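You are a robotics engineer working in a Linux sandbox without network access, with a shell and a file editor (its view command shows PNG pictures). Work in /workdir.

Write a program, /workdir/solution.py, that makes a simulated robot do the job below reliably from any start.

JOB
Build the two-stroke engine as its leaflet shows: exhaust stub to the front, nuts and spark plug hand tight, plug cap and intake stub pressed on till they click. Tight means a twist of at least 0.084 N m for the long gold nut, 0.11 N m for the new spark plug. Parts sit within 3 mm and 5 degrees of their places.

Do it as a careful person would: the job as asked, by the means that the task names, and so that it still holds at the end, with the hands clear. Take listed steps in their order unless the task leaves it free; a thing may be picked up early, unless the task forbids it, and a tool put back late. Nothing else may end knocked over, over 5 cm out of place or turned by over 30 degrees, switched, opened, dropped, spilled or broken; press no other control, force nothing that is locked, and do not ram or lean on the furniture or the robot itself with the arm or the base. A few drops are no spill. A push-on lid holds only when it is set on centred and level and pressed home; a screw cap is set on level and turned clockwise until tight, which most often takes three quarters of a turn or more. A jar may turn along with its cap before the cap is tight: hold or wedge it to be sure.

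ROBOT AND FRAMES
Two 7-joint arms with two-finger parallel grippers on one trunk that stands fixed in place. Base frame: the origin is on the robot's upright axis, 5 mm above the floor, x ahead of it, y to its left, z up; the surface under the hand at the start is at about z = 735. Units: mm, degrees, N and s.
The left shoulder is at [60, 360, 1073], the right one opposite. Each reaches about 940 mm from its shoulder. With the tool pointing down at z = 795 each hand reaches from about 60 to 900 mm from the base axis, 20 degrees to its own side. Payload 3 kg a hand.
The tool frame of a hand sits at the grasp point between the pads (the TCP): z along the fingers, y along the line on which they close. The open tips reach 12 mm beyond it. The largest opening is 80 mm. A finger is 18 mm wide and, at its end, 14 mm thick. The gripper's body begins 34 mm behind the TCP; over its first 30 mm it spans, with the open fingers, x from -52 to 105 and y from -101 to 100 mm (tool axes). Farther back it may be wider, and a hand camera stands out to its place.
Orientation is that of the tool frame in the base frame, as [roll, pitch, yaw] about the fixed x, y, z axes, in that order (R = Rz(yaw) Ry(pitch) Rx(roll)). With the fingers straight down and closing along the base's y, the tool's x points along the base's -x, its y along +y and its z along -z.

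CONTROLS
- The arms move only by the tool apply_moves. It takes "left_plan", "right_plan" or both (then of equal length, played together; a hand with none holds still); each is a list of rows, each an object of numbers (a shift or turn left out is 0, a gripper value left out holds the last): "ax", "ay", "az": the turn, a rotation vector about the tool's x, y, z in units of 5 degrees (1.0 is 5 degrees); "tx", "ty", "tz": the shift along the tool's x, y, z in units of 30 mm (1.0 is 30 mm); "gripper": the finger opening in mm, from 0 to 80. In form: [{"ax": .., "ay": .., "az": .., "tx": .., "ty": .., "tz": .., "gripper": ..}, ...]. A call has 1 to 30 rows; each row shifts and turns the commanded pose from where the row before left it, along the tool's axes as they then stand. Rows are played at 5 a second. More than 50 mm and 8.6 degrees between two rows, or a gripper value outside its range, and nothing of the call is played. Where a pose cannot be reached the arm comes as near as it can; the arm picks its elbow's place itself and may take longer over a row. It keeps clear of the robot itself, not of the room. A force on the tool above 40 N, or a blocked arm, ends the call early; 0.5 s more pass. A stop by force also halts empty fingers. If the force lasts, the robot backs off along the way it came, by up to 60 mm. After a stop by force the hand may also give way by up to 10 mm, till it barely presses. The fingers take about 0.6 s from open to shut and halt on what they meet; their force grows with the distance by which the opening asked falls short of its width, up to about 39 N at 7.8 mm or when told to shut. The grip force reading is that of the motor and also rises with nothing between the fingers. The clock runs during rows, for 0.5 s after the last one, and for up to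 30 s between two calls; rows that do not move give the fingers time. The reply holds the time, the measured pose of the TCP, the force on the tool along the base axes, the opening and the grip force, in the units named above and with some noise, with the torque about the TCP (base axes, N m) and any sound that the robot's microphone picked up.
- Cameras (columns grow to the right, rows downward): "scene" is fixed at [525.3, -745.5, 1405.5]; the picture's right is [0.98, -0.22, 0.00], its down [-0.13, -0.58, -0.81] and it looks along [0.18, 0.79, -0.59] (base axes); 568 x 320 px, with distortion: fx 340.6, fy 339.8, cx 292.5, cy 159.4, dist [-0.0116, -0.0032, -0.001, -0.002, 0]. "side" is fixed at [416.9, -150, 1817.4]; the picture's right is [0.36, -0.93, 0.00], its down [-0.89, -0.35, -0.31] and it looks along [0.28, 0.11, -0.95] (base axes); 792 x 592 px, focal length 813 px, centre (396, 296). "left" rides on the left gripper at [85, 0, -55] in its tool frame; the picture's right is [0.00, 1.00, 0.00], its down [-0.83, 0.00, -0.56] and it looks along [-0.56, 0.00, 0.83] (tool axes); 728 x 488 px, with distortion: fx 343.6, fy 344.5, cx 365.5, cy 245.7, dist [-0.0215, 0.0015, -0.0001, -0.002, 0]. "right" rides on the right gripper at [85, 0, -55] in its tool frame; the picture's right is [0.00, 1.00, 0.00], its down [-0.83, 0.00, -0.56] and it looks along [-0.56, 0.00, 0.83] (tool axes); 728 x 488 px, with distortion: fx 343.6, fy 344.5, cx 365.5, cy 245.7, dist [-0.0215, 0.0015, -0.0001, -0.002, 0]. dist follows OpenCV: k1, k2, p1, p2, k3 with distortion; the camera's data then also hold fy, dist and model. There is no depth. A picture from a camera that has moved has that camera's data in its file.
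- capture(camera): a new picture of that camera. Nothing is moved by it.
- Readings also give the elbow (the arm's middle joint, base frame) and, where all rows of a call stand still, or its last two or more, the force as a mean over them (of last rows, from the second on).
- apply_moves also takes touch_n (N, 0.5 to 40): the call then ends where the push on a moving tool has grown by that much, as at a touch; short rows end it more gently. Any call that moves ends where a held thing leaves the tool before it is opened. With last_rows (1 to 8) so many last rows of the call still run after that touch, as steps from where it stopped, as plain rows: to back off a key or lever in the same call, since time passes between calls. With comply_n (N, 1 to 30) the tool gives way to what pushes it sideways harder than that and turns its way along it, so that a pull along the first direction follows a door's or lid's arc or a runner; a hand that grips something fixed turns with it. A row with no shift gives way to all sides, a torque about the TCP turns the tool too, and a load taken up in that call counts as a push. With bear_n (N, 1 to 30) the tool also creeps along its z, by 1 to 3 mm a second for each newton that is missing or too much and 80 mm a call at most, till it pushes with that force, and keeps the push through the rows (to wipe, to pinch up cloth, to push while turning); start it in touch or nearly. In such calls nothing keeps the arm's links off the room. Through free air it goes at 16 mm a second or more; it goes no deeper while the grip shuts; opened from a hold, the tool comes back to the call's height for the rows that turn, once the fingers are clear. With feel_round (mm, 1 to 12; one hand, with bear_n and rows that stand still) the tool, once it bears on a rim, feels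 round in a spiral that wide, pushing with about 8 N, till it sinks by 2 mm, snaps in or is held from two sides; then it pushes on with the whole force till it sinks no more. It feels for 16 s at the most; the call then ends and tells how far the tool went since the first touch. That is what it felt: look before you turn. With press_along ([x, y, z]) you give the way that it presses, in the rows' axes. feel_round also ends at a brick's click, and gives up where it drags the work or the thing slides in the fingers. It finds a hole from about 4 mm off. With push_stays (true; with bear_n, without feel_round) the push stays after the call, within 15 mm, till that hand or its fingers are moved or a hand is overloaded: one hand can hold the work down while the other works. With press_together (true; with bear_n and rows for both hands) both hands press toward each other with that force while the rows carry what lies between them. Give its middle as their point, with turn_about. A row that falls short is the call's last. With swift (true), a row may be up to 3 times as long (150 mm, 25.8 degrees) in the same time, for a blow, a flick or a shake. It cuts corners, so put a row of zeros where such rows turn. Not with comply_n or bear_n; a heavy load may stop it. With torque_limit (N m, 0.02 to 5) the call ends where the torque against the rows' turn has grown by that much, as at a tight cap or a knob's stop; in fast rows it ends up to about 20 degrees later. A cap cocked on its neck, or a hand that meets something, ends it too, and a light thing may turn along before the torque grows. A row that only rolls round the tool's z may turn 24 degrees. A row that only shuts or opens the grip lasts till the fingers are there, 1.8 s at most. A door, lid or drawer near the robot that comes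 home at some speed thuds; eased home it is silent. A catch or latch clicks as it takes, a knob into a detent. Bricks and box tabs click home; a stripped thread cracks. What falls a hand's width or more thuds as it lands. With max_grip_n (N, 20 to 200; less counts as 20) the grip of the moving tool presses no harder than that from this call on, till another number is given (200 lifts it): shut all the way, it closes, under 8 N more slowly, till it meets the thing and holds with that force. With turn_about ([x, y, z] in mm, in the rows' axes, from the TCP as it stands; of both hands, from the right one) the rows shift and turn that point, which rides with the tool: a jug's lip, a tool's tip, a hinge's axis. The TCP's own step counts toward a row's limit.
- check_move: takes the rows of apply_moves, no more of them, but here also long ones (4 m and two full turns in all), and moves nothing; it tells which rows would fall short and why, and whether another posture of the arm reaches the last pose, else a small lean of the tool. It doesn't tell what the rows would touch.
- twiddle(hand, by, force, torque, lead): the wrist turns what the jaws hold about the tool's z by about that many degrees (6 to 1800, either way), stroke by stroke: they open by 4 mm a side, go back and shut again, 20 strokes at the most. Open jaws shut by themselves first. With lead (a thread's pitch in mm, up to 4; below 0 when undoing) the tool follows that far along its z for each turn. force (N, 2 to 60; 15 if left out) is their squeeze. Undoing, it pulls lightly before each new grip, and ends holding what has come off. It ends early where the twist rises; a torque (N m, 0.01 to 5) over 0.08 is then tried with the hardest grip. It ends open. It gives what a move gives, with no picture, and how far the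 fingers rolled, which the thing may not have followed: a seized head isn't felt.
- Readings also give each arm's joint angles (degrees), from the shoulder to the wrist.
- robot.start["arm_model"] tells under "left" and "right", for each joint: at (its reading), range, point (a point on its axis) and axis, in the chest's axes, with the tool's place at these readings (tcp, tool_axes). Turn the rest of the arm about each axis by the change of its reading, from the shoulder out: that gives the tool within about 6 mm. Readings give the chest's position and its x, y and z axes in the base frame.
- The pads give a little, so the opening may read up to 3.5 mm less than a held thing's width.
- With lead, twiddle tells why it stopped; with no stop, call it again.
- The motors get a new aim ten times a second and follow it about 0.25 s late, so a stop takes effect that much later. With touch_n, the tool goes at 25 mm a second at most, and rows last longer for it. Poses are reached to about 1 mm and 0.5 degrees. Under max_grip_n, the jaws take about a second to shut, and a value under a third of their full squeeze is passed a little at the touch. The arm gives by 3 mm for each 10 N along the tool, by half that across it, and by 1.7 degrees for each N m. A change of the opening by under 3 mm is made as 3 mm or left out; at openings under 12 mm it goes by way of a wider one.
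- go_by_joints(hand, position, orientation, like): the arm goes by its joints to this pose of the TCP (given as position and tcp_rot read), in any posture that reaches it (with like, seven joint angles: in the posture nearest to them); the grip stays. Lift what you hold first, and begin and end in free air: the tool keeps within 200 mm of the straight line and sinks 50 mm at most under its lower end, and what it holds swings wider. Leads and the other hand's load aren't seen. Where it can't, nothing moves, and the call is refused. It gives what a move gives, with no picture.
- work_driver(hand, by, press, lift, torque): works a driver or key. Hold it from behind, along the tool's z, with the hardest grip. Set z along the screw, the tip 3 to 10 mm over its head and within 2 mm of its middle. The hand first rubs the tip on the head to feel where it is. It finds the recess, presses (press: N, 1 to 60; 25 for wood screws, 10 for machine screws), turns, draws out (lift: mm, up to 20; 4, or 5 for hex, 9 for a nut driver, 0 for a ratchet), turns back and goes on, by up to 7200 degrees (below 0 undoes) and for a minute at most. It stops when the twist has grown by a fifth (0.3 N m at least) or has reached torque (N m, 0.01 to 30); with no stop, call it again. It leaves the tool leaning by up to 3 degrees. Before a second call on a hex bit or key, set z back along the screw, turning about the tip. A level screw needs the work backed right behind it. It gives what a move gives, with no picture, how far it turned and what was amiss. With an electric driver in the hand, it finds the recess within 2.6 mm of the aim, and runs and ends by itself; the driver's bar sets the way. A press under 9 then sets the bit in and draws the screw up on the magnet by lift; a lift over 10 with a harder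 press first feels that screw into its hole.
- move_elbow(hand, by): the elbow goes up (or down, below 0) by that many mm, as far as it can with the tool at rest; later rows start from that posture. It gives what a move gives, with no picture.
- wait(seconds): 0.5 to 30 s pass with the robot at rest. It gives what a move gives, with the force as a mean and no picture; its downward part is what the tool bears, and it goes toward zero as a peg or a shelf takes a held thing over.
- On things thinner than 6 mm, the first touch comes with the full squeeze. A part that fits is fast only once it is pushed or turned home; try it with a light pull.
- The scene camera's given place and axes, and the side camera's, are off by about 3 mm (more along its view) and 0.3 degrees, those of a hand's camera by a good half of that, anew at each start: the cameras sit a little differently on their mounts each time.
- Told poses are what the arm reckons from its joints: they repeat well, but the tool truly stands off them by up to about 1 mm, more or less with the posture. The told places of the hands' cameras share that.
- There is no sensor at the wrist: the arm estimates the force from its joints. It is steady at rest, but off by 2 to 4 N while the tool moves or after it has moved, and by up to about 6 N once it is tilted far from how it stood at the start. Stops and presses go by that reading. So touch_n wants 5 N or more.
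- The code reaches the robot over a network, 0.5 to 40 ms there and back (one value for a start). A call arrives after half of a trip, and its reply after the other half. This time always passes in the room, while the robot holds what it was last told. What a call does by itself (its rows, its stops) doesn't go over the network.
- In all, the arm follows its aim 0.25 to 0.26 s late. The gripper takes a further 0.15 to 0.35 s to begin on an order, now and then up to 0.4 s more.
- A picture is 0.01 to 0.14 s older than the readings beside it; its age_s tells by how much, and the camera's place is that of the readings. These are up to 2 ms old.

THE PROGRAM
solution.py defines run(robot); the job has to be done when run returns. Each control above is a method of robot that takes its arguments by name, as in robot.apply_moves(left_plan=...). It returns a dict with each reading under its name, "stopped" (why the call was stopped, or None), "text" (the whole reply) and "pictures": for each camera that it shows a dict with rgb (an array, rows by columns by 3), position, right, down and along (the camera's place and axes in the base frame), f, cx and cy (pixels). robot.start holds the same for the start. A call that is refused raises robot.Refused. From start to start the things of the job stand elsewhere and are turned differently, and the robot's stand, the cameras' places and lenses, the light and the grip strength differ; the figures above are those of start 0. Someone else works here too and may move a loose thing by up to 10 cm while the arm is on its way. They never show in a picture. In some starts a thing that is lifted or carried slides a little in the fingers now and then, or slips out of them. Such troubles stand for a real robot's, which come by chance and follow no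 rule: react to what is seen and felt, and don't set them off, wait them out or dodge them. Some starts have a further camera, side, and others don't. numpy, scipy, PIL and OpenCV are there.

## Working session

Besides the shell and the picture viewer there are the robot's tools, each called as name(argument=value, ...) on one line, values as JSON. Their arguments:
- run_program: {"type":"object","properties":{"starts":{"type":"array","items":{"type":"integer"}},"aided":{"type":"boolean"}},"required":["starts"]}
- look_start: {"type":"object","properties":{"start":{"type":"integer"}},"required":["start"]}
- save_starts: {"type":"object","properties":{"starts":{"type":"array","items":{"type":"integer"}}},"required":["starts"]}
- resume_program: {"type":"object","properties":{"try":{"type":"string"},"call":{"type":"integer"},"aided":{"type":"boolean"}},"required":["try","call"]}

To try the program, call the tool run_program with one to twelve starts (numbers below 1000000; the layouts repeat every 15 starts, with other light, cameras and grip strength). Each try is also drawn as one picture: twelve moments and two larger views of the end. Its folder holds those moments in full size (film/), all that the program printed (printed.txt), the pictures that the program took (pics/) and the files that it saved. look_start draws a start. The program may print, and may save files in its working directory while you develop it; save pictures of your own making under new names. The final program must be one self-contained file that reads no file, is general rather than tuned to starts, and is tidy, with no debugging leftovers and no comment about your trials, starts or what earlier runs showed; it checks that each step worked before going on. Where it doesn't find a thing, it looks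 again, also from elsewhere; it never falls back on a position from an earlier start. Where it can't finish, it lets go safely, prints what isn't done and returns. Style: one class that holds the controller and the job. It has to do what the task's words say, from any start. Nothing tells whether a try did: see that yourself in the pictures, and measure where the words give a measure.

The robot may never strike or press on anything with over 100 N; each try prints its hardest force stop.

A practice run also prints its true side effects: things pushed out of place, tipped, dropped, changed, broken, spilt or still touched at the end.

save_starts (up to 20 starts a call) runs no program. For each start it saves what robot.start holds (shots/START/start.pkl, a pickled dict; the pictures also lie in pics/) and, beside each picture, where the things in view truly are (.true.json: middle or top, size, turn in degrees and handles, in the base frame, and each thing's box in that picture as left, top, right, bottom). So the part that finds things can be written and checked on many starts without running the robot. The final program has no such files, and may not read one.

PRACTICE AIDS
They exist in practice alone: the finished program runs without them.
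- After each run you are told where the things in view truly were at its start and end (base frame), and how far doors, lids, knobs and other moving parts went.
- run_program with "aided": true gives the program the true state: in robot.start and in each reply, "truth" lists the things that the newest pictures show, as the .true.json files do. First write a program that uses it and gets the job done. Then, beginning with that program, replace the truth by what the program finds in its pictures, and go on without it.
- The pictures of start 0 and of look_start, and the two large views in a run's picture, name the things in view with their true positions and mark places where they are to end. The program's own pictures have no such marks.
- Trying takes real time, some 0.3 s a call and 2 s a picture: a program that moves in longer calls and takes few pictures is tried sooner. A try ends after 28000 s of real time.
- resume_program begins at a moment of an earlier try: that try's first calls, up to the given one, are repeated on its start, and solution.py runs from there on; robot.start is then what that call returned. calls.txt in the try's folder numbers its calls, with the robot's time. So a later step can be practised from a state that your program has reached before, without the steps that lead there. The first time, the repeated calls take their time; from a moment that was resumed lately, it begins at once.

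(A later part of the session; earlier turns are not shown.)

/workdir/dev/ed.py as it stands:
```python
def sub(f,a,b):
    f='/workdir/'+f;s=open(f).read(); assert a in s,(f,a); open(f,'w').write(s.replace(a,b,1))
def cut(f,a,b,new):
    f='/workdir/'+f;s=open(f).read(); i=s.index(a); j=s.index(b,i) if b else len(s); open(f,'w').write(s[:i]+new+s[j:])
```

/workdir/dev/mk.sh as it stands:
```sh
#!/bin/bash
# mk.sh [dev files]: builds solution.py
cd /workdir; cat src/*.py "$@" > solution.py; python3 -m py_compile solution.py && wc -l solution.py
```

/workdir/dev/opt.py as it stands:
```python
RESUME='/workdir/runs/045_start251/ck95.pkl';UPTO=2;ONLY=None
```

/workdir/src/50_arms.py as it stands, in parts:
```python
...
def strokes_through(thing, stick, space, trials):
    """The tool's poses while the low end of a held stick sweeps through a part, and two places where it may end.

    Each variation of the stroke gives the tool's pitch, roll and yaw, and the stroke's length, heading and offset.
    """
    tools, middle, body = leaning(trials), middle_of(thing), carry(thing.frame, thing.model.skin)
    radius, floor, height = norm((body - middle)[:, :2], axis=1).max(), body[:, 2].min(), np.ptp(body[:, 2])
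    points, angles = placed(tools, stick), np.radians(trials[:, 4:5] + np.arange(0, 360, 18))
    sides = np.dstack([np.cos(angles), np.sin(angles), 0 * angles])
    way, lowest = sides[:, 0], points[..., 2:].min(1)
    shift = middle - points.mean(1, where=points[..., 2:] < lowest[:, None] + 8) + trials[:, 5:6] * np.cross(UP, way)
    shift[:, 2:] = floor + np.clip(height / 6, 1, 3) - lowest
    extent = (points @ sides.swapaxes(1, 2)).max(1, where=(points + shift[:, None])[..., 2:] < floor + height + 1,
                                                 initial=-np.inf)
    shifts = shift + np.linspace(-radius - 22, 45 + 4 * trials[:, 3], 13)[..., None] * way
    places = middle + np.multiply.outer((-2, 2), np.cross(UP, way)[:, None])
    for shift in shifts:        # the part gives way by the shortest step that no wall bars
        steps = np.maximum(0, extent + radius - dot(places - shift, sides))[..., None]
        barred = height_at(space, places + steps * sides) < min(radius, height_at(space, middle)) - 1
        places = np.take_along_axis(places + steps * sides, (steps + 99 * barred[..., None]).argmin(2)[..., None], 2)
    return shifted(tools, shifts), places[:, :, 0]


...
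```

```bash
cd /workdir && export OMP_NUM_THREADS=1 && python - <<'E'
exec(open('dev/ed.py').read())
sub('src/50_arms.py','    for shift in shifts:        #','    for shift in shifts[:, :, None]:    #')
E
(python dev/u3.py 36 37 26 1 10 > /tmp/a.txt 2>&1 &  python dev/u3.py 21 6 32 9 18 > /tmp/b.txt 2>&1; wait); tail -n 16 /tmp/a.txt /tmp/b.txt
```

```text
==> /tmp/a.txt <==
36 045 251 dowel 1 [-48.59   6.05  15.32]
    plug left c8.3 sw-5 [-42. -20.  15.] [-47.  81.] z [ 0.69  0.27 -0.67] part [[-51.0, 93.0], [-55.0, 93.0]] 18s
    plug right c8.9 sw7 [-45. -20.  14.] [-45.  80.] z [ 0.52  0.34 -0.79] part [[-47.0, 92.0], [-51.0, 92.0]] 21s
37 045 251 dowel 1 [-38.3  -13.48  15.3 ]
    plug left c12.6 sw11 [-43.  14.  15.] [-39. -37.] z [ 0.79  0.1  -0.61] part [[-37.0, -49.0], [-37.0, -49.0]] 19s
    plug right c14.5 sw-8 [-47.  17.  15.] [-40. -42.] z [ 0.68  0.5  -0.53] part [[-31.0, -48.0], [-31.0, -48.0]] 21s
26 037 212 nut 1 [ 18.25 -50.49  17.87]
    plug left c3.2 sw3 [ 44. -39.  16.] [-49. -63.] z [-0.42  0.67 -0.62] part [[-62.0, -69.0], [-61.0, -73.0]] 20s
    plug right c7.6 sw-5 [ -8. -45.  17.] [ 53. -48.] z [ 0.39  0.8  -0.46] part [[66.0, -55.0], [67.0, -51.0]] 20s
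1 030 13 washer 1 [ 31.83 -78.13   1.52]
    plug left c6.9 sw-15 [ -1. -68.   5.] [ 64. -90.] z [-0.57  0.43 -0.7 ] part [[50.0, -101.0], [78.0, -92.0]] 19s
    plug right c6.9 sw-3 [  3. -70.   3.] [ 66. -85.] z [ 0.24  0.29 -0.93] part [[76.0, -91.0], [77.0, -87.0]] 18s
10 030 8 copper [ -38.37 -116.57   11.31]
    plug left c1.8 sw3 [-45. -40.  16.] [ -40. -153.] z [-0.27  0.74 -0.62] part [[-46.0, -208.0], [-46.0, -208.0]] 20s
    plug right c1.7 sw4 [-45. -39.  16.] [ -42. -159.] z [-0.19  0.77 -0.6 ] part [[-49.0, -214.0], [-46.0, -214.0]] 20s

==> /tmp/b.txt <==
21 033 5 nut 3 [ 72.9  -37.86  16.68]
    plug left c48.4 sw60 [ 42. -39.  13.] [118. -38.] z [-0.51  0.22 -0.83] part [[146.0, -39.0], [146.0, -37.0]] 20s
    plug right c47.3 sw44 [ 41. -37.  14.] [117. -38.] z [-0.53  0.3  -0.79] part [[145.0, -39.0], [145.0, -39.0]] 19s
6 030 4 dowel 1 [ 70.32 -42.36  15.47]
    plug left c14.7 sw-39 [ 41. -42.  14.] [138. -36.] z [-0.52  0.27 -0.81] part [[162.0, -39.0], [162.0, -35.0]] 18s
    plug right c9.9 sw-11 [ 41. -43.  13.] [134. -38.] z [-0.51  0.2  -0.84] part [[156.0, -37.0], [156.0, -36.0]] 20s
32 041 236 dowel 2 [-48.89  20.24  15.25]
    plug left c7.4 sw-12 [-45.  -6.  14.] [-46.  89.] z [ 0.53  0.34 -0.78] part [[-48.0, 101.0], [-52.0, 101.0]] 21s
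    plug right c7.9 sw-4 [-44.  -6.  14.] [-47.  95.] z [ 0.55  0.35 -0.76] part [[-49.0, 106.0], [-53.0, 106.0]] 21s
9 030 8 nut 1 [ 68.45 -50.35  14.56]
    plug left c11.3 sw10 [ 98. -35.  13.] [ 30. -57.] z [-0.48  0.25 -0.84] part [[43.0, -81.0], [55.0, -78.0]] 19s
    plug right c11.5 sw-4 [ 97. -34.  13.] [ -3. -70.] z [-0.44  0.27 -0.85] part [[39.0, -85.0], [49.0, -82.0]] 21s
18 033 3 dowel 1 [ 52.26 -47.55  15.55]
    plug left c12.7 sw40 [ 77. -36.  13.] [-26. -69.] z [-0.26  0.4  -0.88] part [[-37.0, -74.0], [-35.0, -78.0]] 18s
    plug right c46.7 sw16 [ 70. -23.  14.] [ -7. -94.] z [ 0.1   0.66 -0.75] part [[-22.0, -114.0], [-20.0, -117.0]] 20s
```

```bash
cd /workdir && cat src/70_handle.py
```

```text
    # ---- taking and setting down

    def lose(self, name, place, reason):
        self.things.pop(name, None)
        self.stages.pop(name, None)
        self.missing[name], self.held = place, None
        raise Setback(reason)

    def doubt(self, name, reason):
        """Give up a try at a part, and seek it anew if the last pictures hardly showed it."""
        if name not in self.fitted and self.things[name].score < FOUND:
            self.lose(name, self.things[name].frame[:3, 3], reason)
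        raise Setback(reason)

    def drift(self, name, view):
        """The small move from where a fixed thing is known to be to where it is by a hand's picture."""
        known = self.things[name]
        seen = guess(known.model, known.frame, [1, 1, 0.5, 0.005, 0.005, 0.3], known.names)
        fit([seen], [view], (4, 2))
        return seen.frame @ inverse(known.frame)

    def follow(self, name, views, reaches):
        """Refit a resting part to close views. It counts as missing if the last view should show it but does not."""
        known = self.things[name]
        if name in self.fitted:
            return self.drift("crankcase", views[-1]) @ known.frame
        slack = 0.7, ASLANT if known.slack[3] == ASLANT else LEVEL
        last = self.match(name, known.frame, views[-1:], reaches, *slack)
        if last.seen > len(known.model.points) / 4:
            if last.score < PRESENT and oddness_in(views[-1:], name)(carry(last.frame, last.model.skin)).mean() < 0.3:
                self.lose(name, known.frame[:3, 3], "it was no longer at its place")
            self.register(name, self.match(name, known.frame, views, reaches, *slack))
        return self.things[name].frame

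    def approach(self, name, way):
        """Bring the open fingers round a part, watching it on the way down. Gives the last picture."""
        hand, views, target, opening = way.hand, [], way.like @ way.tool, way.grip.opening
        self.things[name].frame, self.hand = way.like, hand
        self.make_way_for(hand)
        height = max(70, self.lift_needed(self.terrain(), hand, target, [opening], ROOMY, way.swivel) + 8)
        if not self.travel(hand, raised(target, height), gap=opening, descent=height, swivel=way.swivel):
            raise Setback("the hand was stopped on its way")
        terrain = self.terrain(but=name)
        for height, reaches in ((height, (10, 6, 3, 2)), (25, (10, 6, 3, 2)), (2 * way.low, (4, 2)))[not way.cramped:]:
            views.append(self.look(hand))
            target = self.follow(name, views, reaches) @ way.tool
            planned, needed = self.lift_needed(terrain, hand, np.array([way.like @ way.tool, target]),
                                               [opening - 2], (0, -2, 0), way.swivel)
            if needed > max(planned, 0) + 3 and norm((target - way.like @ way.tool) * [40, 40, 40, 1]) > 1.5:
                self.doubt(name, "it was not quite where it had been seen")
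            target = raised(target, height)
            self.settle(hand, target, speed=25 if easy(way) else 8, touch_n=7)
            if norm(self.tool(hand)[:3, 3] - target[:3, 3]) > 3 or self.arm_touches():
                self.shunned.append(way.like @ way.tool)
                self.doubt(name, "the hand could not get at it")
        if way.low:     # a flat part is taken with the fingertips resting on what it lies on
            self.move(hand, raised(self.aim[hand], -4.3), speed=5, touch_n=12)
        views.append(self.look(hand))
        self.follow(name, views, (4, 2))
        return views[-1]

    def take(self, name, way):
        """Close the fingers on a part, note how it lies between them, and lift it. Gives the frame that it left."""
        hand, grip, part = way.hand, way.grip, kind_of(name)
        view = self.approach(name, way)
        thing = self.things[name]
        if thing.score < PRESENT and name != self.sought:
            self.lose(name, thing.frame[:3, 3], "it did not lie as it was thought to")
        if part.face:
            self.colours[name] = colour_of(view, thing.frame, part.face, name)
        self.shunned.append(view.tool)      # till the grip has proved itself
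        self.set_gap(hand, 0, max_grip_n=part.squeeze)
        least, most = (-5, grip.opening) if grip.risk == BLIND else part.gaps
        if not least < self.gap(hand) - grip.width < most:
            self.set_gap(hand, min(80, max(grip.opening, self.gap(hand) + 4)))
            self.lose(name, thing.frame[:3, 3], "the fingers did not close on it")
        off = inverse(view.tool @ PAD_SPOT) @ thing.frame @ grip.taking @ PAD_SPOT
        frame = PAD_SPOT @ twist(off[:3, 3] * [1, 0, 1], rotvec(off) * [0, 1, 0]) @ inverse(grip.frame @ PAD_SPOT)
        self.register(name, guess(part.model, frame, np.ones(6), held=True, axes=inverse(frame) @ plumb_in(view.tool)))
        self.held, self.width, self.sought = name, max(grip.width, self.gap(hand)), None
        self.rise(32, speed=50)
        self.check_hold()
        self.shunned.pop()
        return thing.frame

    def rise(self, least, speed=80):
        """Lift the working hand straight up, out of all tight places."""
        aim, gap = self.aim[self.hand], self.gap(self.hand)
        lift = self.lift_needed(self.terrain(), self.hand, aim, [gap], ROOMY) + 10
        self.move(self.hand, raised(aim, max(lift, least)), speed=speed, rest=1)

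    def load(self):
        """The held part, if it is still held."""
        if "left the tool" in self.reading["text"]:
            self.move(self.hand, rest=10)
        if self.gap(self.hand) < max(0.4 * self.width, self.width - 22):
            self.lose(self.held, self.tool(self.hand)[:3, 3], "it slipped out of the fingers")
        return self.things[self.held]

    def check_hold(self):
        """See whether the held part has sunk or swung between the pads. Gives the picture."""
        known, view, part = self.load(), self.look(self.hand), kind_of(self.held)
        now, before = plumb_in(view.tool), known.frame @ known.axes
        gasket = part.grips is GASKET_GRIPS     # the closing pads may tip it or turn it

        def trial(plumb, sink, swing, roll, spin, slack):
            frame = plumb @ twist((0, 0, sink), (roll, swing, 0)) @ inverse(plumb) @ known.frame @ pose(yaw=spin)
            thing = guess(known.model, frame, slack, known.names, held=True, axes=inverse(frame) @ plumb)
            fit([thing], [view], (10, 6, 3, 2) if gasket else (5, 3, 2))
            change = inverse(plumb) @ thing.frame @ inverse(known.frame @ pose(yaw=spin)) @ plumb
            pinched = (np.abs(carry(thing.frame, known.model.skin)[:, ::2]) < (PAD_HALF + 3, TIP + 1)).all(1).any()
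            thing.merit = (pinched * thing.score * thing.seen / (thing.seen + 10)
                           - min(0.1, (rotvec(change)[1] / 60) ** 2) - (change[0, 3] / slack[0] / 16) ** 2)
            return thing

        shares = np.linspace(0, 1, 1 + round(angle_between(now[:3, 2], before[:3, 2]) / 25))
        plumbs, rolls = [between(now, before, share) for share in shares], (0, -7, 7) if gasket else (0,)
        spins = (0, 20, 40) if part.lead else range(-45, 46, 15) if part.model is REED and self.width > 44 else (0,)
        best = trial(now, 0, 0, 0, 0, [0.02, 1, 0.02, 0.05, 0.05, 0.2])
        for enough, sinks, swings, aside in ((0.7, range(-8 if gasket else -2, 11, 2), range(-10, 11, 5), 0.1),
                                             (0.55, range(-9, 25, 3), range(-48, 49, 8), 1.0)):
            if best.merit < enough:
                slid = max((trial(*start, [max(aside, 0.5 * gasket), 0.5, 1, 0.5, 2, 1])
                            for start in product(plumbs, sinks, swings, rolls, spins)), key=lambda thing: thing.merit)
                best = slid if slid.merit > max(PRESENT, best.merit + 0.12) else best
        self.register(self.held, best)
        return view

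    def centre(self, frame):
        """Bring the held part to a frame in small steps, till it is well centred. Tells whether nothing stopped it."""
        target = frame @ inverse(self.load().frame)
        self.settle(self.hand, raised(target, 2), speed=40)
        for attempt in range(7):
            miss = target[:3, 3] - self.tool(self.hand)[:3, 3]
            if self.reading["stopped"] or (attempt and norm(miss[:2]) < 0.3 + 0.05 * attempt):
                break
            self.move(self.hand, shifted(self.aim[self.hand], miss * [0.7, 0.7, 1]), speed=15)
        return not self.reading["stopped"]

    def line_up(self, goal):
        """Hold the part just over its goal, going by pictures that show both. Gives the chosen setting, or None."""
        for _ in range(4):
            held = self.load()
            setting = self.best_setting(self.terrain(), self.hand, goal, inverse(held.frame), self.width)
            if not np.isfinite(setting.cost) or (kind_of(self.held).grips is GASKET_GRIPS and held.score < PRESENT):
                break
            arrived = self.travel(self.hand, raised(setting.frame, setting.mouth + 16) @ inverse(held.frame), load=held,
                                  descent=setting.mouth + 16 - setting.drop)
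            view = self.check_hold()
            if not arrived or norm(rotvec(inverse(held.frame) @ self.load().frame)) > 3:
                continue
            if goal.base:
                setting.frame = self.drift(goal.base, view) @ setting.frame
            for _ in range(3):
                before = carry(self.load().frame, held.model.skin)
                free = self.centre(raised(setting.frame, setting.mouth + 4))
                self.check_hold()
                if not free:
                    return None
                if norm(carry(self.load().frame, held.model.skin) - before, axis=1).max() < 0.8:
                    break
            return setting
        return None

    def height_over(self, frame):
        return (self.tool(self.hand) @ self.load().frame)[2, 3] - frame[2, 3]

    def bear(self, force, *targets, **options):
        """Push straight down with a force, while the tool goes through the targets."""
        down = -self.tool(self.hand)[2, :3]
        self.move(self.hand, *targets, rest=5, bear_n=force, press_along=down.tolist(), **options)

    def lower(self, frame, heights, enough):
        """Lower the held part by stages, feeling for the way in where it catches. Tells whether it got low enough."""
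        for speed, height in zip((10, max(8, 20 * self.aim[self.hand][2, 2] ** 2)), heights):
            while (start := self.height_over(frame)) > height + 1:
                if self.move(self.hand, raised(self.aim[self.hand], height - start), speed=speed, touch_n=6):
                    break
                if (caught := self.height_over(frame)) > enough:
                    self.bear(9, feel_round=3)
                if norm((self.tool(self.hand) @ self.load().frame - frame)[:2, 3]) > 6:
                    return False
                if self.height_over(frame) > caught - 1.5:
                    return self.height_over(frame) < enough
        return self.height_over(frame) < enough

    def press_home(self):
        """Push the held part on. Tells whether it clicked."""
        self.sounds = set()
        self.bear(30)
        if not self.sounds & CLICKS:
            self.move(self.hand, raised(self.aim[self.hand], -35), speed=12)
        return bool(self.sounds & CLICKS)

    def put(self, goal):
        """Set the held part down at a goal and leave it. Tells whether that worked; if not, it is still held."""
        part = kind_of(self.held)
        for _ in range(3):
            if not (setting := self.line_up(goal)):
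                break
            last = setting.drop if setting.drop > (2 if part.slides_down else max(part.drop, 4)) else -3.0
            enough = goal.drop + 6 if part.slides_down else 6 if part.pressed or part.lead else setting.drop + 3
            enough = max(2.0, min(goal.depth - 2.2, enough)) if goal.base else 8.0
            if self.lower(setting.frame, (max(goal.depth - 7, last), last), max(enough, last + 1.5)):
                if not (goal.base and part.pressed) or self.press_home():
                    self.leave(setting.frame)
                    return True
            self.aim[self.hand] = self.tool(self.hand)
            self.rise(setting.mouth + 16 - self.height_over(setting.frame), speed=40)
            self.check_hold()
        return False

    def leave(self, frame):
        """Let go of the held part, which is to come to rest at a frame, and rise from it."""
        name, model = self.held, kind_of(self.held).model
        self.set_gap(self.hand, self.width + 8)
        self.register(name, guess(model, frame, np.ones(6)))
        self.held = None
        if model is BARREL and frame[2, 2] < 0.9:
            self.move(self.hand, self.aim[self.hand] @ pose(z=-70), speed=30)
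            self.lose(name, frame[:3, 3], "it had to be turned over")
        self.rise(35)

    def set_aside(self):
        """Put the held part down on a free spot, however it is held."""
        held, tool = self.load(), self.tool(self.hand)
        points, spots = carry(tool @ held.frame, held.model.skin), self.free_spots(self.held, turns(30), 0).frames
        tools = spots @ shifted(tool, -np.append(points.mean(0)[:2], points[:, 2].min()))
        cost, excess = self.effort(self.hand, self.posture(self.hand, tools), UTMOST)
        cost += 5 * excess + np.maximum(0, self.lift_needed(self.terrain(), self.hand, tools, [self.width + 8], ROOMY))
        self.travel(self.hand, raised(tools[cost.argmin()], 40), load=held)
        self.move(self.hand, raised(self.aim[self.hand], -60), speed=20, touch_n=6)
        self.leave(self.tool(self.hand) @ held.frame)

    def sweep(self, name):
        """Make a stroke at a part with the held plug."""
        held, hand = self.load(), self.hand
        stroke = self.best_stroke(name, hand, held.frame)
        height = max(50, self.lift_needed(self.terrain(), hand, stroke.poses[0], [0], ROOMY, stroke.swivel) + 8)
        over = raised(stroke.poses[0], height)
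        if stroke.cost > NO_WAY or not self.travel(hand, over, load=held, descent=height, swivel=stroke.swivel):
            return
        self.shunned.append(stroke.poses[0])
        self.check_hold()
        for target, speed in zip(stroke.poses @ twist((held.frame - self.load().frame)[:3, 3]), (20, 10, 12, 20)):
            self.settle(hand, target, speed=speed, touch_n=7)
            if norm(self.tool(hand)[:3, 3] - target[:3, 3]) > 3 or self.arm_touches():
                self.move(hand, self.aim[hand] @ twist(25 * held.frame[:3, 2]), speed=20, touch_n=9)
                break
        self.rise(32, speed=50)

    def push_out(self, name):
        """Push a part out of a tight place with the plug's foot, and put the plug back. Tells whether it could try."""
        if "plug" in [name, *self.fitted]:
            return False
        if "plug" in self.missing:
            self.search("plug")
        ways = [self.plan("plug", self.things["plug"].frame, grips=STICK_GRIPS, hands=[hand]) for hand in HANDS]
        costs = [self.best_stroke(name, way.hand, inverse(way.grip.frame)).cost if way else np.inf for way in ways]
        if not (ways := [(cost + way.cost, way) for cost, way in zip(costs, ways) if cost < NO_WAY]):
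            return False
        frame = self.take("plug", min(ways, key=lambda choice: choice[0])[1])
        home = Record(frames=frame @ turns(30), depth=13.0, drop=4, base=None, least_drop=0.0)
        self.sweep(name)
        self.check_hold()
        if not self.put(home):
            self.set_aside()
        return True
```

```bash
cd /workdir && cat src/80_job.py && cat src/60_plan.py
```

```text
    # ---- the job

    def on_guide(self, name, views):
        """The best fit of a part on its seat, with its height over that seat."""
        part, goal = kind_of(name), self.seat_of(name)
        spin = 0.01 if part.period == ROUND else 10 if part.lead else 1
        fits = [guess(part.model, raised(frame, height), [0.5, 0.5, 3, 1, 1, spin], (name,))
                for frame in goal.frames[:4 if part.lead else 1]
                for height in np.arange(-part.thread, np.clip(part.drop, 2.5, 9), 2.0)]
        for thing in fits:
            fit([thing], views, (4, 3, 2))
        best = max(fits, key=lambda thing: thing.score)
        best.height = best.frame[2, 3] - goal.frames[0][2, 3]
        return best

    def ring_shows(self, name, views):
        """Whether a ring shows on its studs: a gasket by its hue, a washer by being darker than the head."""
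        part, seat = kind_of(name), self.seat_of(name).frames[0]
        colours = np.array([[colour_of(view, raised(seat, height), part.face, name) for view in views]
                            for height in range(0, part.drop // 2, 8)])
        if part.model is not WASHER:
            return (np.ptp(colours - self.colours[name], axis=-1) < 0.35).any()
        bare = [colour_of(view, raised(self.things["head"].frame, 23.7), 10.5, name) for view in views]
        return np.nansum(bare - colours[0] - 0.45) > 0

    def confirm(self, name):
        """Make sure by pictures that a part is on its seat. Gives its height over the seat."""
        part, seat = kind_of(name), self.seat_of(name).frames[0]
        felt = part.pressed or part.model is DOWEL      # a click or the fingers bear these out as well
        for again in (False, True):
            views = self.look_at(carry(seat, part.model.middle), 170, 2, but=name) if again else [self.look(self.hand)]
            least = LIKELY if again and felt else FOUND
            if not part.face and (thing := self.on_guide(name, views)).score > least and thing.seen > 24:
                if part.lead or thing.height <= 2.5:
                    height = seat[2, 3] + thing.height * bool(part.lead)
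                    thing.frame = pose(*thing.frame[:2, 3], height, yaw_of(thing.frame))
                self.register(name, thing)
                return thing.height
            if part.face and views and self.ring_shows(name, views):
                self.register(name, guess(part.model, seat, np.ones(6)))
                return 0.0
        return self.lose(name, seat[:3, 3], "it is not on its seat")

    def bring(self, name, seat=None):
        """Carry a part to its seat, or else to a better place on the bench. Tells whether it is on the seat."""
        way = self.next_way(name, seat, self.terrain(but=name))
        for other in self.in_the_way(name) if seat and not easy(way) else ():
            if not easy(way):
                self.persist(self.fetch, other, tries=3)
                way = self.next_way(name, seat, self.terrain(but=name))
        if not way and self.push_out(name):
            self.lose(name, middle_of(self.things[name]), "it had to be pushed out of a tight place")
        goals = list(enumerate([seat] + self.way_stations(name)))[way.detour:] if way else []
        if not (way := way or self.last_resort(name)):
            raise Setback("no hand can get at it")
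        self.take(name, way)
        for stage, goal in goals:
            if self.put(goal):
                self.stages[name] = stage or np.inf
                return goal is seat
        self.set_aside()
        self.lose(name, self.tool(self.hand)[:3, 3], "it had to be put aside")

    def place(self, name):
        """Get a part onto its seat."""
        part, seat = kind_of(name), self.seat_of(name)
        if name in self.missing:
            fell_at = self.missing[name]
            if not part.pressed and fell_at is not None and norm((fell_at - seat.frames[0][:3, 3])[:2]) < 45:
                with suppress(Setback):
                    if self.confirm(name) < 2.5 or part.slides_down:
                        return
        if name in self.missing:
            self.search(name)
        if not any(self.bring(name, seat) for _ in range(5)):
            raise Setback("it could not be brought to its seat")
        if self.confirm(name) > 2.5 and not (part.slides_down or part.pressed):
            raise Setback("it does not sit right")

    def work_in(self, name):
        """Feel for a dowel that has slid down its stud, and work it to the bottom of its hole."""
        seat = self.things[name].frame = self.seat_of(name).frames[0]
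        way = self.plan(name, seat) or min(self.cramped_ways(name, seat, self.terrain(name)), key=cost_of, default=None)
        if not way:
            return
        way.tool = inverse(way.like) @ raised(way.like @ way.tool, 3.5)
        self.approach(name, way)
        self.set_gap(way.hand, 0, max_grip_n=200)
        if self.gap(way.hand) > way.grip.width - 3:
            spiral = [carry(pose(yaw=45 * i), (1.6 * np.sin(i * np.pi / 24), 0, 0)) for i in range(25)]
            self.bear(12, *shifted(self.aim[way.hand], spiral))
        else:
            self.fitted.remove(name)
            self.missing[name] = self.things.pop(name).frame[:3, 3]
        self.set_gap(way.hand, way.grip.opening)
        self.rise(35)

    def twiddle(self, name, by, torque):
        """Turn a nut or the plug by at most so many degrees. Tells whether it got as tight as the torque."""
        while by > 30:
            reply = self.call("twiddle", hand=self.hand, by=min(by, 1800), lead=kind_of(name).lead, torque=torque)
            self.aim[self.hand] = self.tool(self.hand)
            if "rose to the torque" in reply["text"]:
                return True
            rolled = re.search(r"fingers rolled: ([\d.]+)", reply["text"])
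            by -= max(float(rolled[1]) if rolled else 0, 360)
        return False

    def screw_down(self, name):
        """Turn a nut or the plug that stands on its thread till it is tight."""
        if name in self.missing:
            self.place(name)
        part, frame = kind_of(name), self.things[name].frame
        if not (way := self.plan(name, frame, grips=part.grips[:1])):
            raise Setback("no hand can turn it")
        self.hand = way.hand
        self.make_way_for(way.hand)
        self.travel(way.hand, raised(way.like @ way.tool, 30), gap=way.grip.opening)
        seen = self.on_guide(name, [self.look(way.hand)])
        self.settle(way.hand, shifted(way.like @ way.tool, (seen.frame - frame)[:3, 3]), touch_n=7)
        snug = self.twiddle(name, 360 * float(max(seen.height + part.thread, 0) + 3) / part.lead, SNUG)
        if snug:
            self.twiddle(name, 90, HAND_TIGHT)
        self.rise(35)
        if self.confirm(name) > 1.8 - part.thread or not snug:
            raise Setback("it is not tight")

    def clear_the_engine(self):
        """Fetch out the parts that would be out of reach once the engine stands taller."""
        tower = guess(TOWER, self.things["crankcase"].frame, np.ones(6))
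        for name in list(SEATS)[list(SEATS).index("copper"):]:
            if name in self.things:
                if not self.plan(name, self.things[name].frame, terrain=self.terrain(name, [tower])):
                    with suppress(Setback):
                        self.persist(self.fetch, name, tries=3)

    def fetch(self, name):
        if name in self.missing:
            self.search(name)
        self.bring(name)

    def persist(self, step, name, tries=9):
        """Try a step on a part till it works."""
        for tries_left in reversed(range(tries)):
            try:
                return step(name)
            except Setback as trouble:
                print(f"The {kind_of(name).label}: {trouble}.")
                if not tries_left:
                    raise

    def install(self, name):
        self.persist(self.place, name)
        if kind_of(name).lead:
            self.persist(self.screw_down, name, tries=4)
        self.fitted.append(name)
        if kind_of(name).model is DOWEL:
            with suppress(Setback):     # the barrel pushes in a dowel that the hands cannot
                self.persist(self.work_in, name, tries=3)
            if name in self.missing:
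                self.persist(self.search, name, tries=2)
                self.install(name)

    def build(self):
        """Do the whole job, or as much of it as can be done, and end with the hands empty and clear."""
        self.read_start()
        try:
            self.survey()
            self.clear_the_engine()
            for name in SEATS:
                self.install(name)
            print("The engine is built.")
        except Exception as trouble:    # whatever went wrong, the hands have to end empty and clear
            print(f"Stopped: {trouble}. Not fitted: {', '.join(name for name in SEATS if name not in self.fitted)}.")
        with suppress(Setback, self.robot.Refused):
            if self.held:
                self.set_aside()
        for hand in HANDS:
            with suppress(Setback, self.robot.Refused):
                self.park(hand)


def run(robot):
    EngineBuilder(robot).build()
    # ---- planning

    def crowding(self, terrain, hand, tools, gaps):
        """How far tool poses have to rise to be clear, and a cost for how close they then still are."""
        lifts = np.maximum(0.0, self.lift_needed(terrain, hand, tools, gaps))
        near = self.overlaps(terrain, hand, raised(tools, lifts), gaps[-1:], ROOMY)
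        return lifts, np.clip(near[:2].max(0), 0, 8) / 5 + 5 * (near[2] > -4)

    def best_taking(self, terrain, hand, part, frame, grip):
        """The easiest way to get a grip on a part at a frame: its cost, the part's like frame, and the tool in it."""
        likes = frame @ part.likes
        cost = self.strain(hand, raised(likes @ grip.taking, [[0], [50]])).max(0)
        likes, cost = likes[np.isfinite(cost)], cost[np.isfinite(cost)]
        if not len(likes):
            return Record(cost=np.inf)
        tools = likes @ grip.taking
        lifts, crowded = self.crowding(terrain, hand, tools, [grip.width, grip.opening])
        bite = bite_of(carry(inverse(grip.frame), grip.zone) - lifts[:, None, None] * tools[:, None, 2, :3])
        cost = np.where(bite < 0.4, np.inf, cost + crowded + 5 * np.maximum(0, 1 - bite) + self.dislike(part, tools))
        best = cost.argmin()
        return Record(cost=cost[best], hand=hand, grip=grip, like=likes[best], cramped=crowded[best] >= 5,
                      low=bool(part.face and lifts[best] > 0), swivel=0.0, toll=0,
                      tool=inverse(likes[best]) @ raised(tools[best], lifts[best]))

    def dislike(self, part, tools):
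        """A cost for tool poses that are much like those that have failed, or that lean to pick up a flat gasket."""
        cost = sum(6 * (norm((tools - failed) * [25, 25, 25, 1], axis=(1, 2)) < 15) for failed in self.shunned)
        lean = np.minimum(angle_between(tools[:, :3, 2], -UP), 14) * (tools[:, 2, 3] < self.bench + 16)
        return cost + lean * (part.grips is GASKET_GRIPS)

    def best_setting(self, terrain, hand, goal, hold, width):
        """The easiest of a goal's frames for a part with the tool at `hold` in it, and how far it has to fall."""
        cost = self.strain(hand, raised(goal.frames @ hold, [[0], [goal.depth + 20]])).max(0)
        frames, cost = goal.frames[np.isfinite(cost)], cost[np.isfinite(cost)]
        if not len(frames):
            return Record(cost=np.inf)
        drops, crowded = self.crowding(terrain, hand, raised(frames @ hold, goal.least_drop), [width, width + 8])
        drops += goal.least_drop
        cost = np.where(drops > goal.drop, np.inf, cost + crowded + 2 * drops / (goal.drop + 4))
        best = cost.argmin()
        return Record(cost=cost[best], frame=frames[best], drop=drops[best], mouth=max(goal.depth, drops[best]))

    def plan(self, name, frame, goal=None, terrain=None, grips=None, hands=HANDS):
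        """The hand and grip that bring a part from a frame to a goal most easily, or None."""
        part, best = kind_of(name), Record(cost=np.inf)
        terrain = terrain or self.terrain(but=name)
        for grip, hand in product(sorted(grips or part.grips, key=cost_of), hands):
            if grip.cost >= best.cost:
                break
            if grip.risk and goal and goal.base:
                continue
            way = self.best_taking(terrain, hand, part, frame, grip)
            way.cost += grip.cost
            if goal and way.cost < best.cost:
                way.cost += self.best_setting(terrain, hand, goal, grip.frame, grip.width).cost
            best = min(best, way, key=cost_of)
        return best if np.isfinite(best.cost) else None

    def rate_variations(self, terrain, clearance, hand, part, frame, grip, trials, thinning=1):
        """Costs of variations (pitch, roll, yaw, offset, swivel) of a grip, mostly by the room that they leave."""
        aside, swivels = trials[:, 4], trials[:, 6]
        tools = frame @ grip.spot @ leaning(trials) @ shifted(inverse(PAD_SPOT), -trials[:, 3:6])
        arm, arriving = self.posture(hand, tools, swivels), self.posture(hand, tools)
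        cost, faults = self.effort(hand, arm, UTMOST)
        across = grip.spot[:3, 1] * grip.width / 2 * (grip.play < 45)
        zones = carry(frame, grip.zone + across), carry(frame, grip.zone - across)
        bite = np.min([bite_of((zone - tools[:, None, :3, 3]) @ tools[:, :3, :3]) for zone in zones], 0)
        cost += 2 * norm(trials[:, [1, 3, 4, 6]] / [10, 5, 9, 40], axis=1) ** 2
        cost += (20 + 8 * np.abs(aside)) * np.maximum(0, 1 - bite) ** 2     # a pad's edge would push the part away
        finger = fingers_at(2).skin
        finger = finger[finger[:, 1] > 0][::thinning] - (0, 1, 0)
        digs = [depth_in(terrain(TIGHT), shifted(tools, side * gap / 2 * tools[:, :3, 1]), finger * [1, side, 1]) + 0.7
                for side in (1, -1) for gap in (grip.width, np.minimum(80, grip.opening + 2 * abs(aside[:, None])))]
        room = room_left(clearance, hand, tools, arm, thinning)
        faults += np.maximum(0, [np.abs(arm.turn + wrap(arriving.turn - arm.turn)) - UTMOST.turn, 5 * (bite < 0.3),
                                 np.abs(aside * tools[:, 2, 1]) - 2.5, np.max(digs, 0), 2 - room]).sum(0)
        cost = cost / 2 + np.interp(room, (2, 4, 6, 8, 11, 15), (20, 13, 8, 4, 1.5, 0))
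        return np.where(faults > 0, NO_WAY + faults + cost / 10, cost) + self.dislike(part, tools)

    def bred_ways(self, part, likes, holds, terrain):
        """Ways to a part that vary some grips to suit a tight place, bred from very many hand poses."""
        clearance = clearance_round(terrain(0), likes[0][:3, 3])
        for hand, like, grip in product(HANDS, likes, holds):
            limits = [18 if part.model is BARREL else 60 if like[2, 2] > 0.9 else 180,
                      25 if part.model.radius < 35 else 8, grip.play,
                      6, 33 if part.model.radius < 15 and grip.play > 45 else 2, 5, 80]
            if grip.risk == BLIND:
                limits = [70, 25, grip.play, 8, 41 - grip.opening / 2, 7, 85]
            rate = partial(self.rate_variations, terrain, clearance, hand, part, like, grip)
            cost, (pitch, roll, yaw, *offset, swivel) = best_bred(rate, np.array(limits), self.chance)
            opening = min(80, grip.opening + 2 * abs(offset[1]))
            like, spot = (like @ pose(yaw=yaw), grip.spot) if grip.play > 45 else (like, grip.spot @ pose(yaw=yaw))
            varied = grip_at(grip.width, grip.zone, spot, opening, 0.0, pitch, roll, offset, grip.risk)
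            if cost + 5 < NO_WAY:
                yield Record(cost=cost + 5 + grip.cost, hand=hand, grip=varied, like=like, cramped=True,
                             low=bool(part.face and like[2, 2] > 0.9), swivel=swivel, toll=0, tool=varied.taking)

    def cramped_ways(self, name, frame, terrain):
        """Ways to a part that the usual grips hardly get at."""
        part = kind_of(name)
        likes = frame @ part.half_turns
        likes = likes[likes[:, 2, 2] > likes[:, 2, 2].max() - 1]
        return list(self.bred_ways(part, likes, [grip for grip in part.grips if grip.plain], terrain))

    def last_resort(self, name):
        """A way to catch hold of a part anyhow, or None."""
        part, frame = kind_of(name), self.things[name].frame
        ways = self.bred_ways(part, [frame], blind_grips(part.model, frame), self.terrain(but=name))
        return min(ways, key=cost_of, default=None)

    def best_stroke(self, name, hand, hold):
        """The easiest stroke with which the plug, held at a frame in the tool's, pushes a part into the open."""
        thing, others = self.things[name], self.all_but([name, "plug"])
        floor, radius = carry(thing.frame, thing.model.skin)[:, 2].min(), thing.model.radius
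        foot, plug = (carry(hold, np.vstack(PLUG.skins[:count])) for count in (2, 4))
        drawn_back = twist(25 * hold[:3, 2])    # the plug goes in and out lengthwise, to get under what juts out
        lowest, low, terrain = (terrain_of(others, self.bench, floor + rise) for rise in (17, 32, np.inf))
        clearance, itself = clearance_round(terrain(0), middle_of(thing)), terrain_of([thing], self.bench)
        space = sum(np.minimum(space_in(terrain(0), floor + rise), radius + far) for rise, far in ((6, 15), (35, 70)))
        strokes = partial(strokes_through, thing, plug, space_in(lowest(0), floor + 2))

        def rate(trials, thinning=1):
            tools, places = strokes(trials)
            ends = tools[[0, -1]] @ drawn_back
            stages = np.vstack([tools[::4], ends])
            arm = self.posture(hand, stages, trials[:, 6])
            cost, faults = np.max(self.effort(hand, arm, USUAL), 1)
            room = room_left(clearance, hand, stages, arm, 2 * thinning).min(0)
            gain = height_at(space, places).min(0) - height_at(space, middle_of(thing))
            digs = [depth_in(heights(TIGHT), poses, points[::min(thinning, 5)]) for heights, poses, points in (
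                (lowest, tools, foot), (low, tools, plug[len(foot):]), (terrain, stages, fingers_at(14).skin[::3]),
                (terrain, ends, plug), (itself, tools[0], plug))]
            faults += np.clip(np.vstack(digs), 0, 1).sum(0)
            faults += np.maximum(0, [3 - room, (15 - gain) / 2]).sum(0)
            cost = cost / 2 + np.interp(room, (3, 8, 15), (15, 4, 0)) + 25 * np.exp(-gain / 30)
            cost += norm(trials[:, [3, 5, 6]] / [9, 9, 30], axis=1) ** 2 + 3 * np.cos(np.radians(trials[:, 4]))
            return np.where(faults > 0, NO_WAY + faults + cost / 10, cost) + self.dislike(kind_of("plug"), ends[0])

        cost, best = best_bred(rate, np.array([62, 45, 180, 9, 200, 12, 70]), self.chance)
        start, *_, end = strokes(best[None])[0][:, 0]
        return Record(cost=cost, poses=np.array([start @ drawn_back, start, end, end @ drawn_back]), swivel=best[6])

    def next_way(self, name, seat, terrain):
        """The easiest way for a part to its seat, or else to a place on the bench that helps; or None."""
        frame, best, cramped = self.things[name].frame, Record(cost=np.inf), None
        unavoidable = seat and min(grip.cost + self.best_setting(terrain, hand, seat, grip.frame, grip.width).cost
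                                   for grip in kind_of(name).grips if grip.cost < 4 for hand in HANDS)
        for detour, goal in enumerate([seat] + self.way_stations(name)):
            toll = DETOUR * (detour + 2 * (detour >= self.stages.get(name, np.inf)))
            if not goal or best.cost < toll + 3:
                continue
            ways = [way for way in [self.plan(name, frame, goal, terrain)] if way]
            if detour and min([best.cost - toll] + [way.cost for way in ways]) > 8:
                cramped = self.cramped_ways(name, frame, terrain) if cramped is None else cramped
                ways += [Record(**vars(way)) for way in cramped
                         if self.best_setting(terrain, way.hand, goal, way.grip.frame, way.grip.width).cost < np.inf]
            for way in ways:
                way.cost, way.detour, way.toll = way.cost + (toll or -min(unavoidable, 20)), detour, toll
            best = min([best] + ways, key=cost_of)
        return best if np.isfinite(best.cost) else None

    def in_the_way(self, name):
        """The loose parts that keep the hands from a part."""
        loose = [other for other in SEATS if other in self.things and other not in self.fitted and other != name]
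        way = self.next_way(name, None, terrain_of(self.all_but([name, *loose]), self.bench))
        return [other for other in loose if way and self.lift_needed(
            terrain_of([self.things[other]], 0), way.hand, way.like @ way.tool, [way.grip.opening]) > 0]

    def seat_of(self, name):
        """The goal for a part on the engine. A gasket is let go before the palm gets between the studs."""
        part = kind_of(name)
        seat, depth = self.things[part.base].frame @ pose(*SEATS[name], part.seat), part.mouth - part.seat
        return Record(frames=seat @ part.seat_turns, depth=depth, drop=part.drop, base=part.base,
                      least_drop=max(0.0, depth - 36) if part.face else 0.0)

    def way_stations(self, name):
        """Goals on the bench, the best first: upright, ready to be stood up, lying, tipped out, and anyhow."""
        part = kind_of(name)
        fallen = np.array([turn @ rests[0] @ half for rests in part.rests[1:] for turn in turns(45)
                           for half in part.half_turns]).reshape(-1, 4, 4)
        lying = fallen[fallen[:, 2, 2] > -0.9]
        ready = lying[lying[:, 0, 2] < -0.6]
        if part.model is BARREL:        # on an edge of its foot, from where it tips upright by itself
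            ready = grounded(BARREL, np.vstack(turns(45)[:, None] @ twist(turn=(0, 42, 0)) @ turns(90)))
        choices = (turns(30), 4), (ready, 4), (lying, 4), (lying, 28), (fallen, 4)
        return [self.free_spots(name, frames, drop) for frames, drop in choices if len(frames)]

    def free_spots(self, name, rests, drop):
        """A goal on the bench in front of the crankcase, well away from other things."""
        room = space_in(self.terrain(but=name)(0), self.bench + 1)
        spots = carry(self.things["crankcase"].frame, list(product(range(-160, 281, 20), (-135, -160, -185), [0])))
        space = np.minimum(height_at(room, spots), kind_of(name).model.radius + 70)
        spots = spots[space > space.max() - 8]
        frames = shifted(rests, spots[::1 + len(spots) // 6, None]).reshape(-1, 4, 4)
        return Record(frames=frames, depth=0.0, drop=drop, base=None, least_drop=0.0)
```

```bash
cd /workdir && dev/mk.sh dev/devmix.py dev/opt.py dev/j1.py && cat dev/j1.py && cat dev/lg.sh
```

```text
2247 solution.py

def wrapm(name, after):
    old = getattr(EngineBuilder, name)
    def new(s, *a, **k):
        t0 = time.process_time(); r = old(s, *a, **k); s.dt = time.process_time() - t0
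        after(s, r, *a, **k); return r
    setattr(Dev, name, new)
def rel(s, f): return fs(inverse(s.things['crankcase'].frame) @ f)
def ttilt(f): return f'{np.degrees(np.arccos(min(1,-f[2,2]))):.0f}'
def real_wrist(s, w):
    return f"turn err {SIDE[w.hand] * (s.reading[w.hand + '_joint angles'][6] + 45) - s.posture(w.hand, s.tool(w.hand), w.swivel).turn:.1f}"
def dway(s, r, n):
    f = r.like @ r.tool; a = s.posture(r.hand, f, r.swivel)
    return f'{r.hand} c{r.cost:.0f} det{getattr(r,"detour",9)} tilt {ttilt(f)} grip {ttilt(r.grip.frame)} w{r.grip.width} yaw {yaw_of(f):.0f} turn {a.turn:.0f} span {a.span:.0f} open {r.grip.opening:.0f}' + f' CRAMPED swivel {r.swivel:.0f}' * bool(r.cramped)
wrapm('next_way', lambda s, r, n, *a, **k: log('PLAN', n, r and dway(s, r, n), f'{s.dt:.0f}s'))
wrapm('last_resort', lambda s, r, n: log('PLAN', n, r and dway(s, r, n), 'LAST', f'{s.dt:.0f}s'))
wrapm('approach', lambda s, r, n, w: log(' at', show(s.things[n]), real_wrist(s, w) if w.cost > 8 else ''))
wrapm('check_hold', lambda s, r: log(f' hold #{s.ncall}', fs(DOWN @ s.load().frame), f'{s.load().score:.2f}/{s.load().seen}', 'firm' if s.load().slack[0] < .05 else 'LOOSE', s.gap(s.hand)))
wrapm('line_up', lambda s, r, *a: log(' line_up', r and (rel(s, r.frame), f'drop {r.drop:.1f}')))
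wrapm('lower', lambda s, r, f, hs, e: log(f' lower {r} {e:.1f}', fs(inverse(f) @ s.tool(s.hand) @ s.load().frame)))
wrapm('on_guide', lambda s, r, n, v, *a, **k: log(f' guide #{s.ncall} h {r.height:.1f}', rel(s, r.frame), f'{r.score:.2f}/{r.seen}'))
wrapm('ring_shows', lambda s, r, n, V: [log(f' ring #{s.ncall}', r, colour_of(v, s.seat_of(n).frames[0], kind_of(n).face, n), s.colours[n], colour_of(v, raised(s.things['head'].frame, 23.7), 10.5, n) if 'head' in s.fitted else '') for v in V])
wrapm('work_in', lambda s, r, n: log(' worked', [(round(c[2] - s.bench - 7.5, 1), t) for c, _, t in s.tr('dowel')]))
wrapm('spot', lambda s, r, n, *a, **k: True and log(f' spot #{s.ncall}', n, r.model is not None and show(r)))
wrapm('survey', lambda s, r: s.save('survey'))
_print = print
def print(*a, **k):
    _print(*a, **k)
    if 'file' not in k: log('PRINT', *a)
def _install(s, n):
    s.save(n); log(time.ctime())
    return EngineBuilder.install(s, n)
Dev.install = _install
def _lose(s, n, *a):
    log(f' LOSE #{s.ncall}', n, a[0], s.tr(kind_of(n).label.split()[-1])); EngineBuilder.lose(s, n, *a)
Dev.lose = _lose
def _search(s, n):
    s.nsearch = getattr(s, 'nsearch', 0)
    if s.nsearch >= 2: raise RuntimeError('search failed twice')
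    s.save('search')
    try: EngineBuilder.search(s, n)
    except Setback: s.nsearch += 1; raise
    finally: log(' TRUE', s.tr(kind_of(n).label.split()[-1]))
Dev.search = _search
def run(robot):
    s = Dev(robot)
    try:
        if RESUME:
            s.restore(RESUME)
            for n in list(SEATS)[len(s.fitted):UPTO]: s.install(n)
        else:
            s.read_start(); s.survey(); s.clear_the_engine()
            for n in ONLY or list(SEATS)[:UPTO]: s.install(n)
    except Exception as e: log(traceback.format_exc()); print('FAILED', repr(e))
    for h in HANDS: s.park(h)
    print('fitted', len(s.fitted))
wrapm('best_stroke', lambda s, r, n, h, k: log(' STROKE', n, h, f'c{r.cost:.1f} sw{r.swivel:.0f}', [rel(s, e @ k) for e in r.poses[1:3]], f'{s.dt:.0f}s'))
wrapm('push_out', lambda s, r, n: log(f' PUSHED #{s.ncall}', r))
#!/bin/bash
# lg.sh RUN START from to : log between checkpoints
sed -n "/CHECKPOINT $3/,/CHECKPOINT ${4:-zzz}/p" /workdir/runs/$1_start$2/log.txt | grep -v "^Mon\|^Tue\|max_grip_n" | sed -E "s/, 'press_along': \[[^]]*\]//; s/ +/ /g; s/\[ /[/g; s/ \]/]/g; s/apply_moves //; s/; the commanded pose is now the measured one//; s/stopped in row/row/; s/ \((left|right) hand\)//; s/'//g" | cut -c1-${W:-210}
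```

resume_program(try="045_start251", call=95)

```text
start 251: the program ran to its end; ended at 1309 s after 384 calls; force stops 0; side effects: none; picture: runs/048_start251/film.png
truly, at the start (base frame, mm): green base gasket middle [737.0, 140.0, 767.0], turned -102.0 degrees; copper head gasket middle [845.0, 117.0, 767.0], turned -102.0 degrees; finned cylinder barrel middle [509.0, -202.0, 781.0], turned -42.0 degrees; small finned head middle [796.0, -7.0, 763.0], turned 93.0 degrees; hollow dowel middle [827.0, -193.0, 757.0], turned -73.0 degrees; hollow dowel middle [712.0, -135.0, 765.0], turned 88.0 degrees; thick black washer middle [558.0, -369.0, 774.0], turned -100.0 degrees; thick black washer middle [550.0, -419.0, 774.0], turned -100.0 degrees; thick black washer middle [541.0, -468.0, 774.0], turned -100.0 degrees; thick black washer middle [532.0, -517.0, 774.0], turned -100.0 degrees; reed valve middle [772.0, -463.0, 766.0], turned -90.0 degrees; long gold nut middle [507.0, -360.0, 773.0], turned -100.0 degrees; long gold nut middle [499.0, -410.0, 773.0], turned -100.0 degrees; long gold nut middle [490.0, -459.0, 773.0], turned -100.0 degrees; long gold nut middle [481.0, -508.0, 773.0], turned -100.0 degrees; new spark plug middle [600.0, -478.0, 789.0], turned -100.0 degrees
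truly, at the end (base frame, mm): green base gasket middle [737.0, 140.0, 767.0], turned -102.0 degrees; copper head gasket middle [845.0, 117.0, 767.0], turned -102.0 degrees; finned cylinder barrel middle [509.0, -202.0, 781.0], turned -42.0 degrees; small finned head middle [540.0, 23.0, 763.0], turned -180.0 degrees; hollow dowel middle [827.0, -193.0, 757.0], turned -73.0 degrees; thick black washer middle [558.0, -369.0, 774.0], turned -100.0 degrees; thick black washer middle [550.0, -419.0, 774.0], turned -100.0 degrees; thick black washer middle [541.0, -468.0, 774.0], turned -100.0 degrees; thick black washer middle [532.0, -517.0, 774.0], turned -100.0 degrees; reed valve middle [772.0, -463.0, 766.0], turned -90.0 degrees; long gold nut middle [507.0, -360.0, 773.0], turned -100.0 degrees; long gold nut middle [499.0, -410.0, 773.0], turned -100.0 degrees; long gold nut middle [490.0, -459.0, 773.0], turned -100.0 degrees; long gold nut middle [481.0, -508.0, 773.0], turned -100.0 degrees; new spark plug middle [600.0, -479.0, 789.0], turned -100.0 degrees; red plug cap middle [646.0, -534.0, 787.0], turned -100.0 degrees
The dowel: it had to be pushed out of a tight place.
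The dowel: it could not be found.
The dowel: it was no longer at its place.
The dowel: it could not be found.
FAILED RuntimeError('search failed twice')
fitted 0
```

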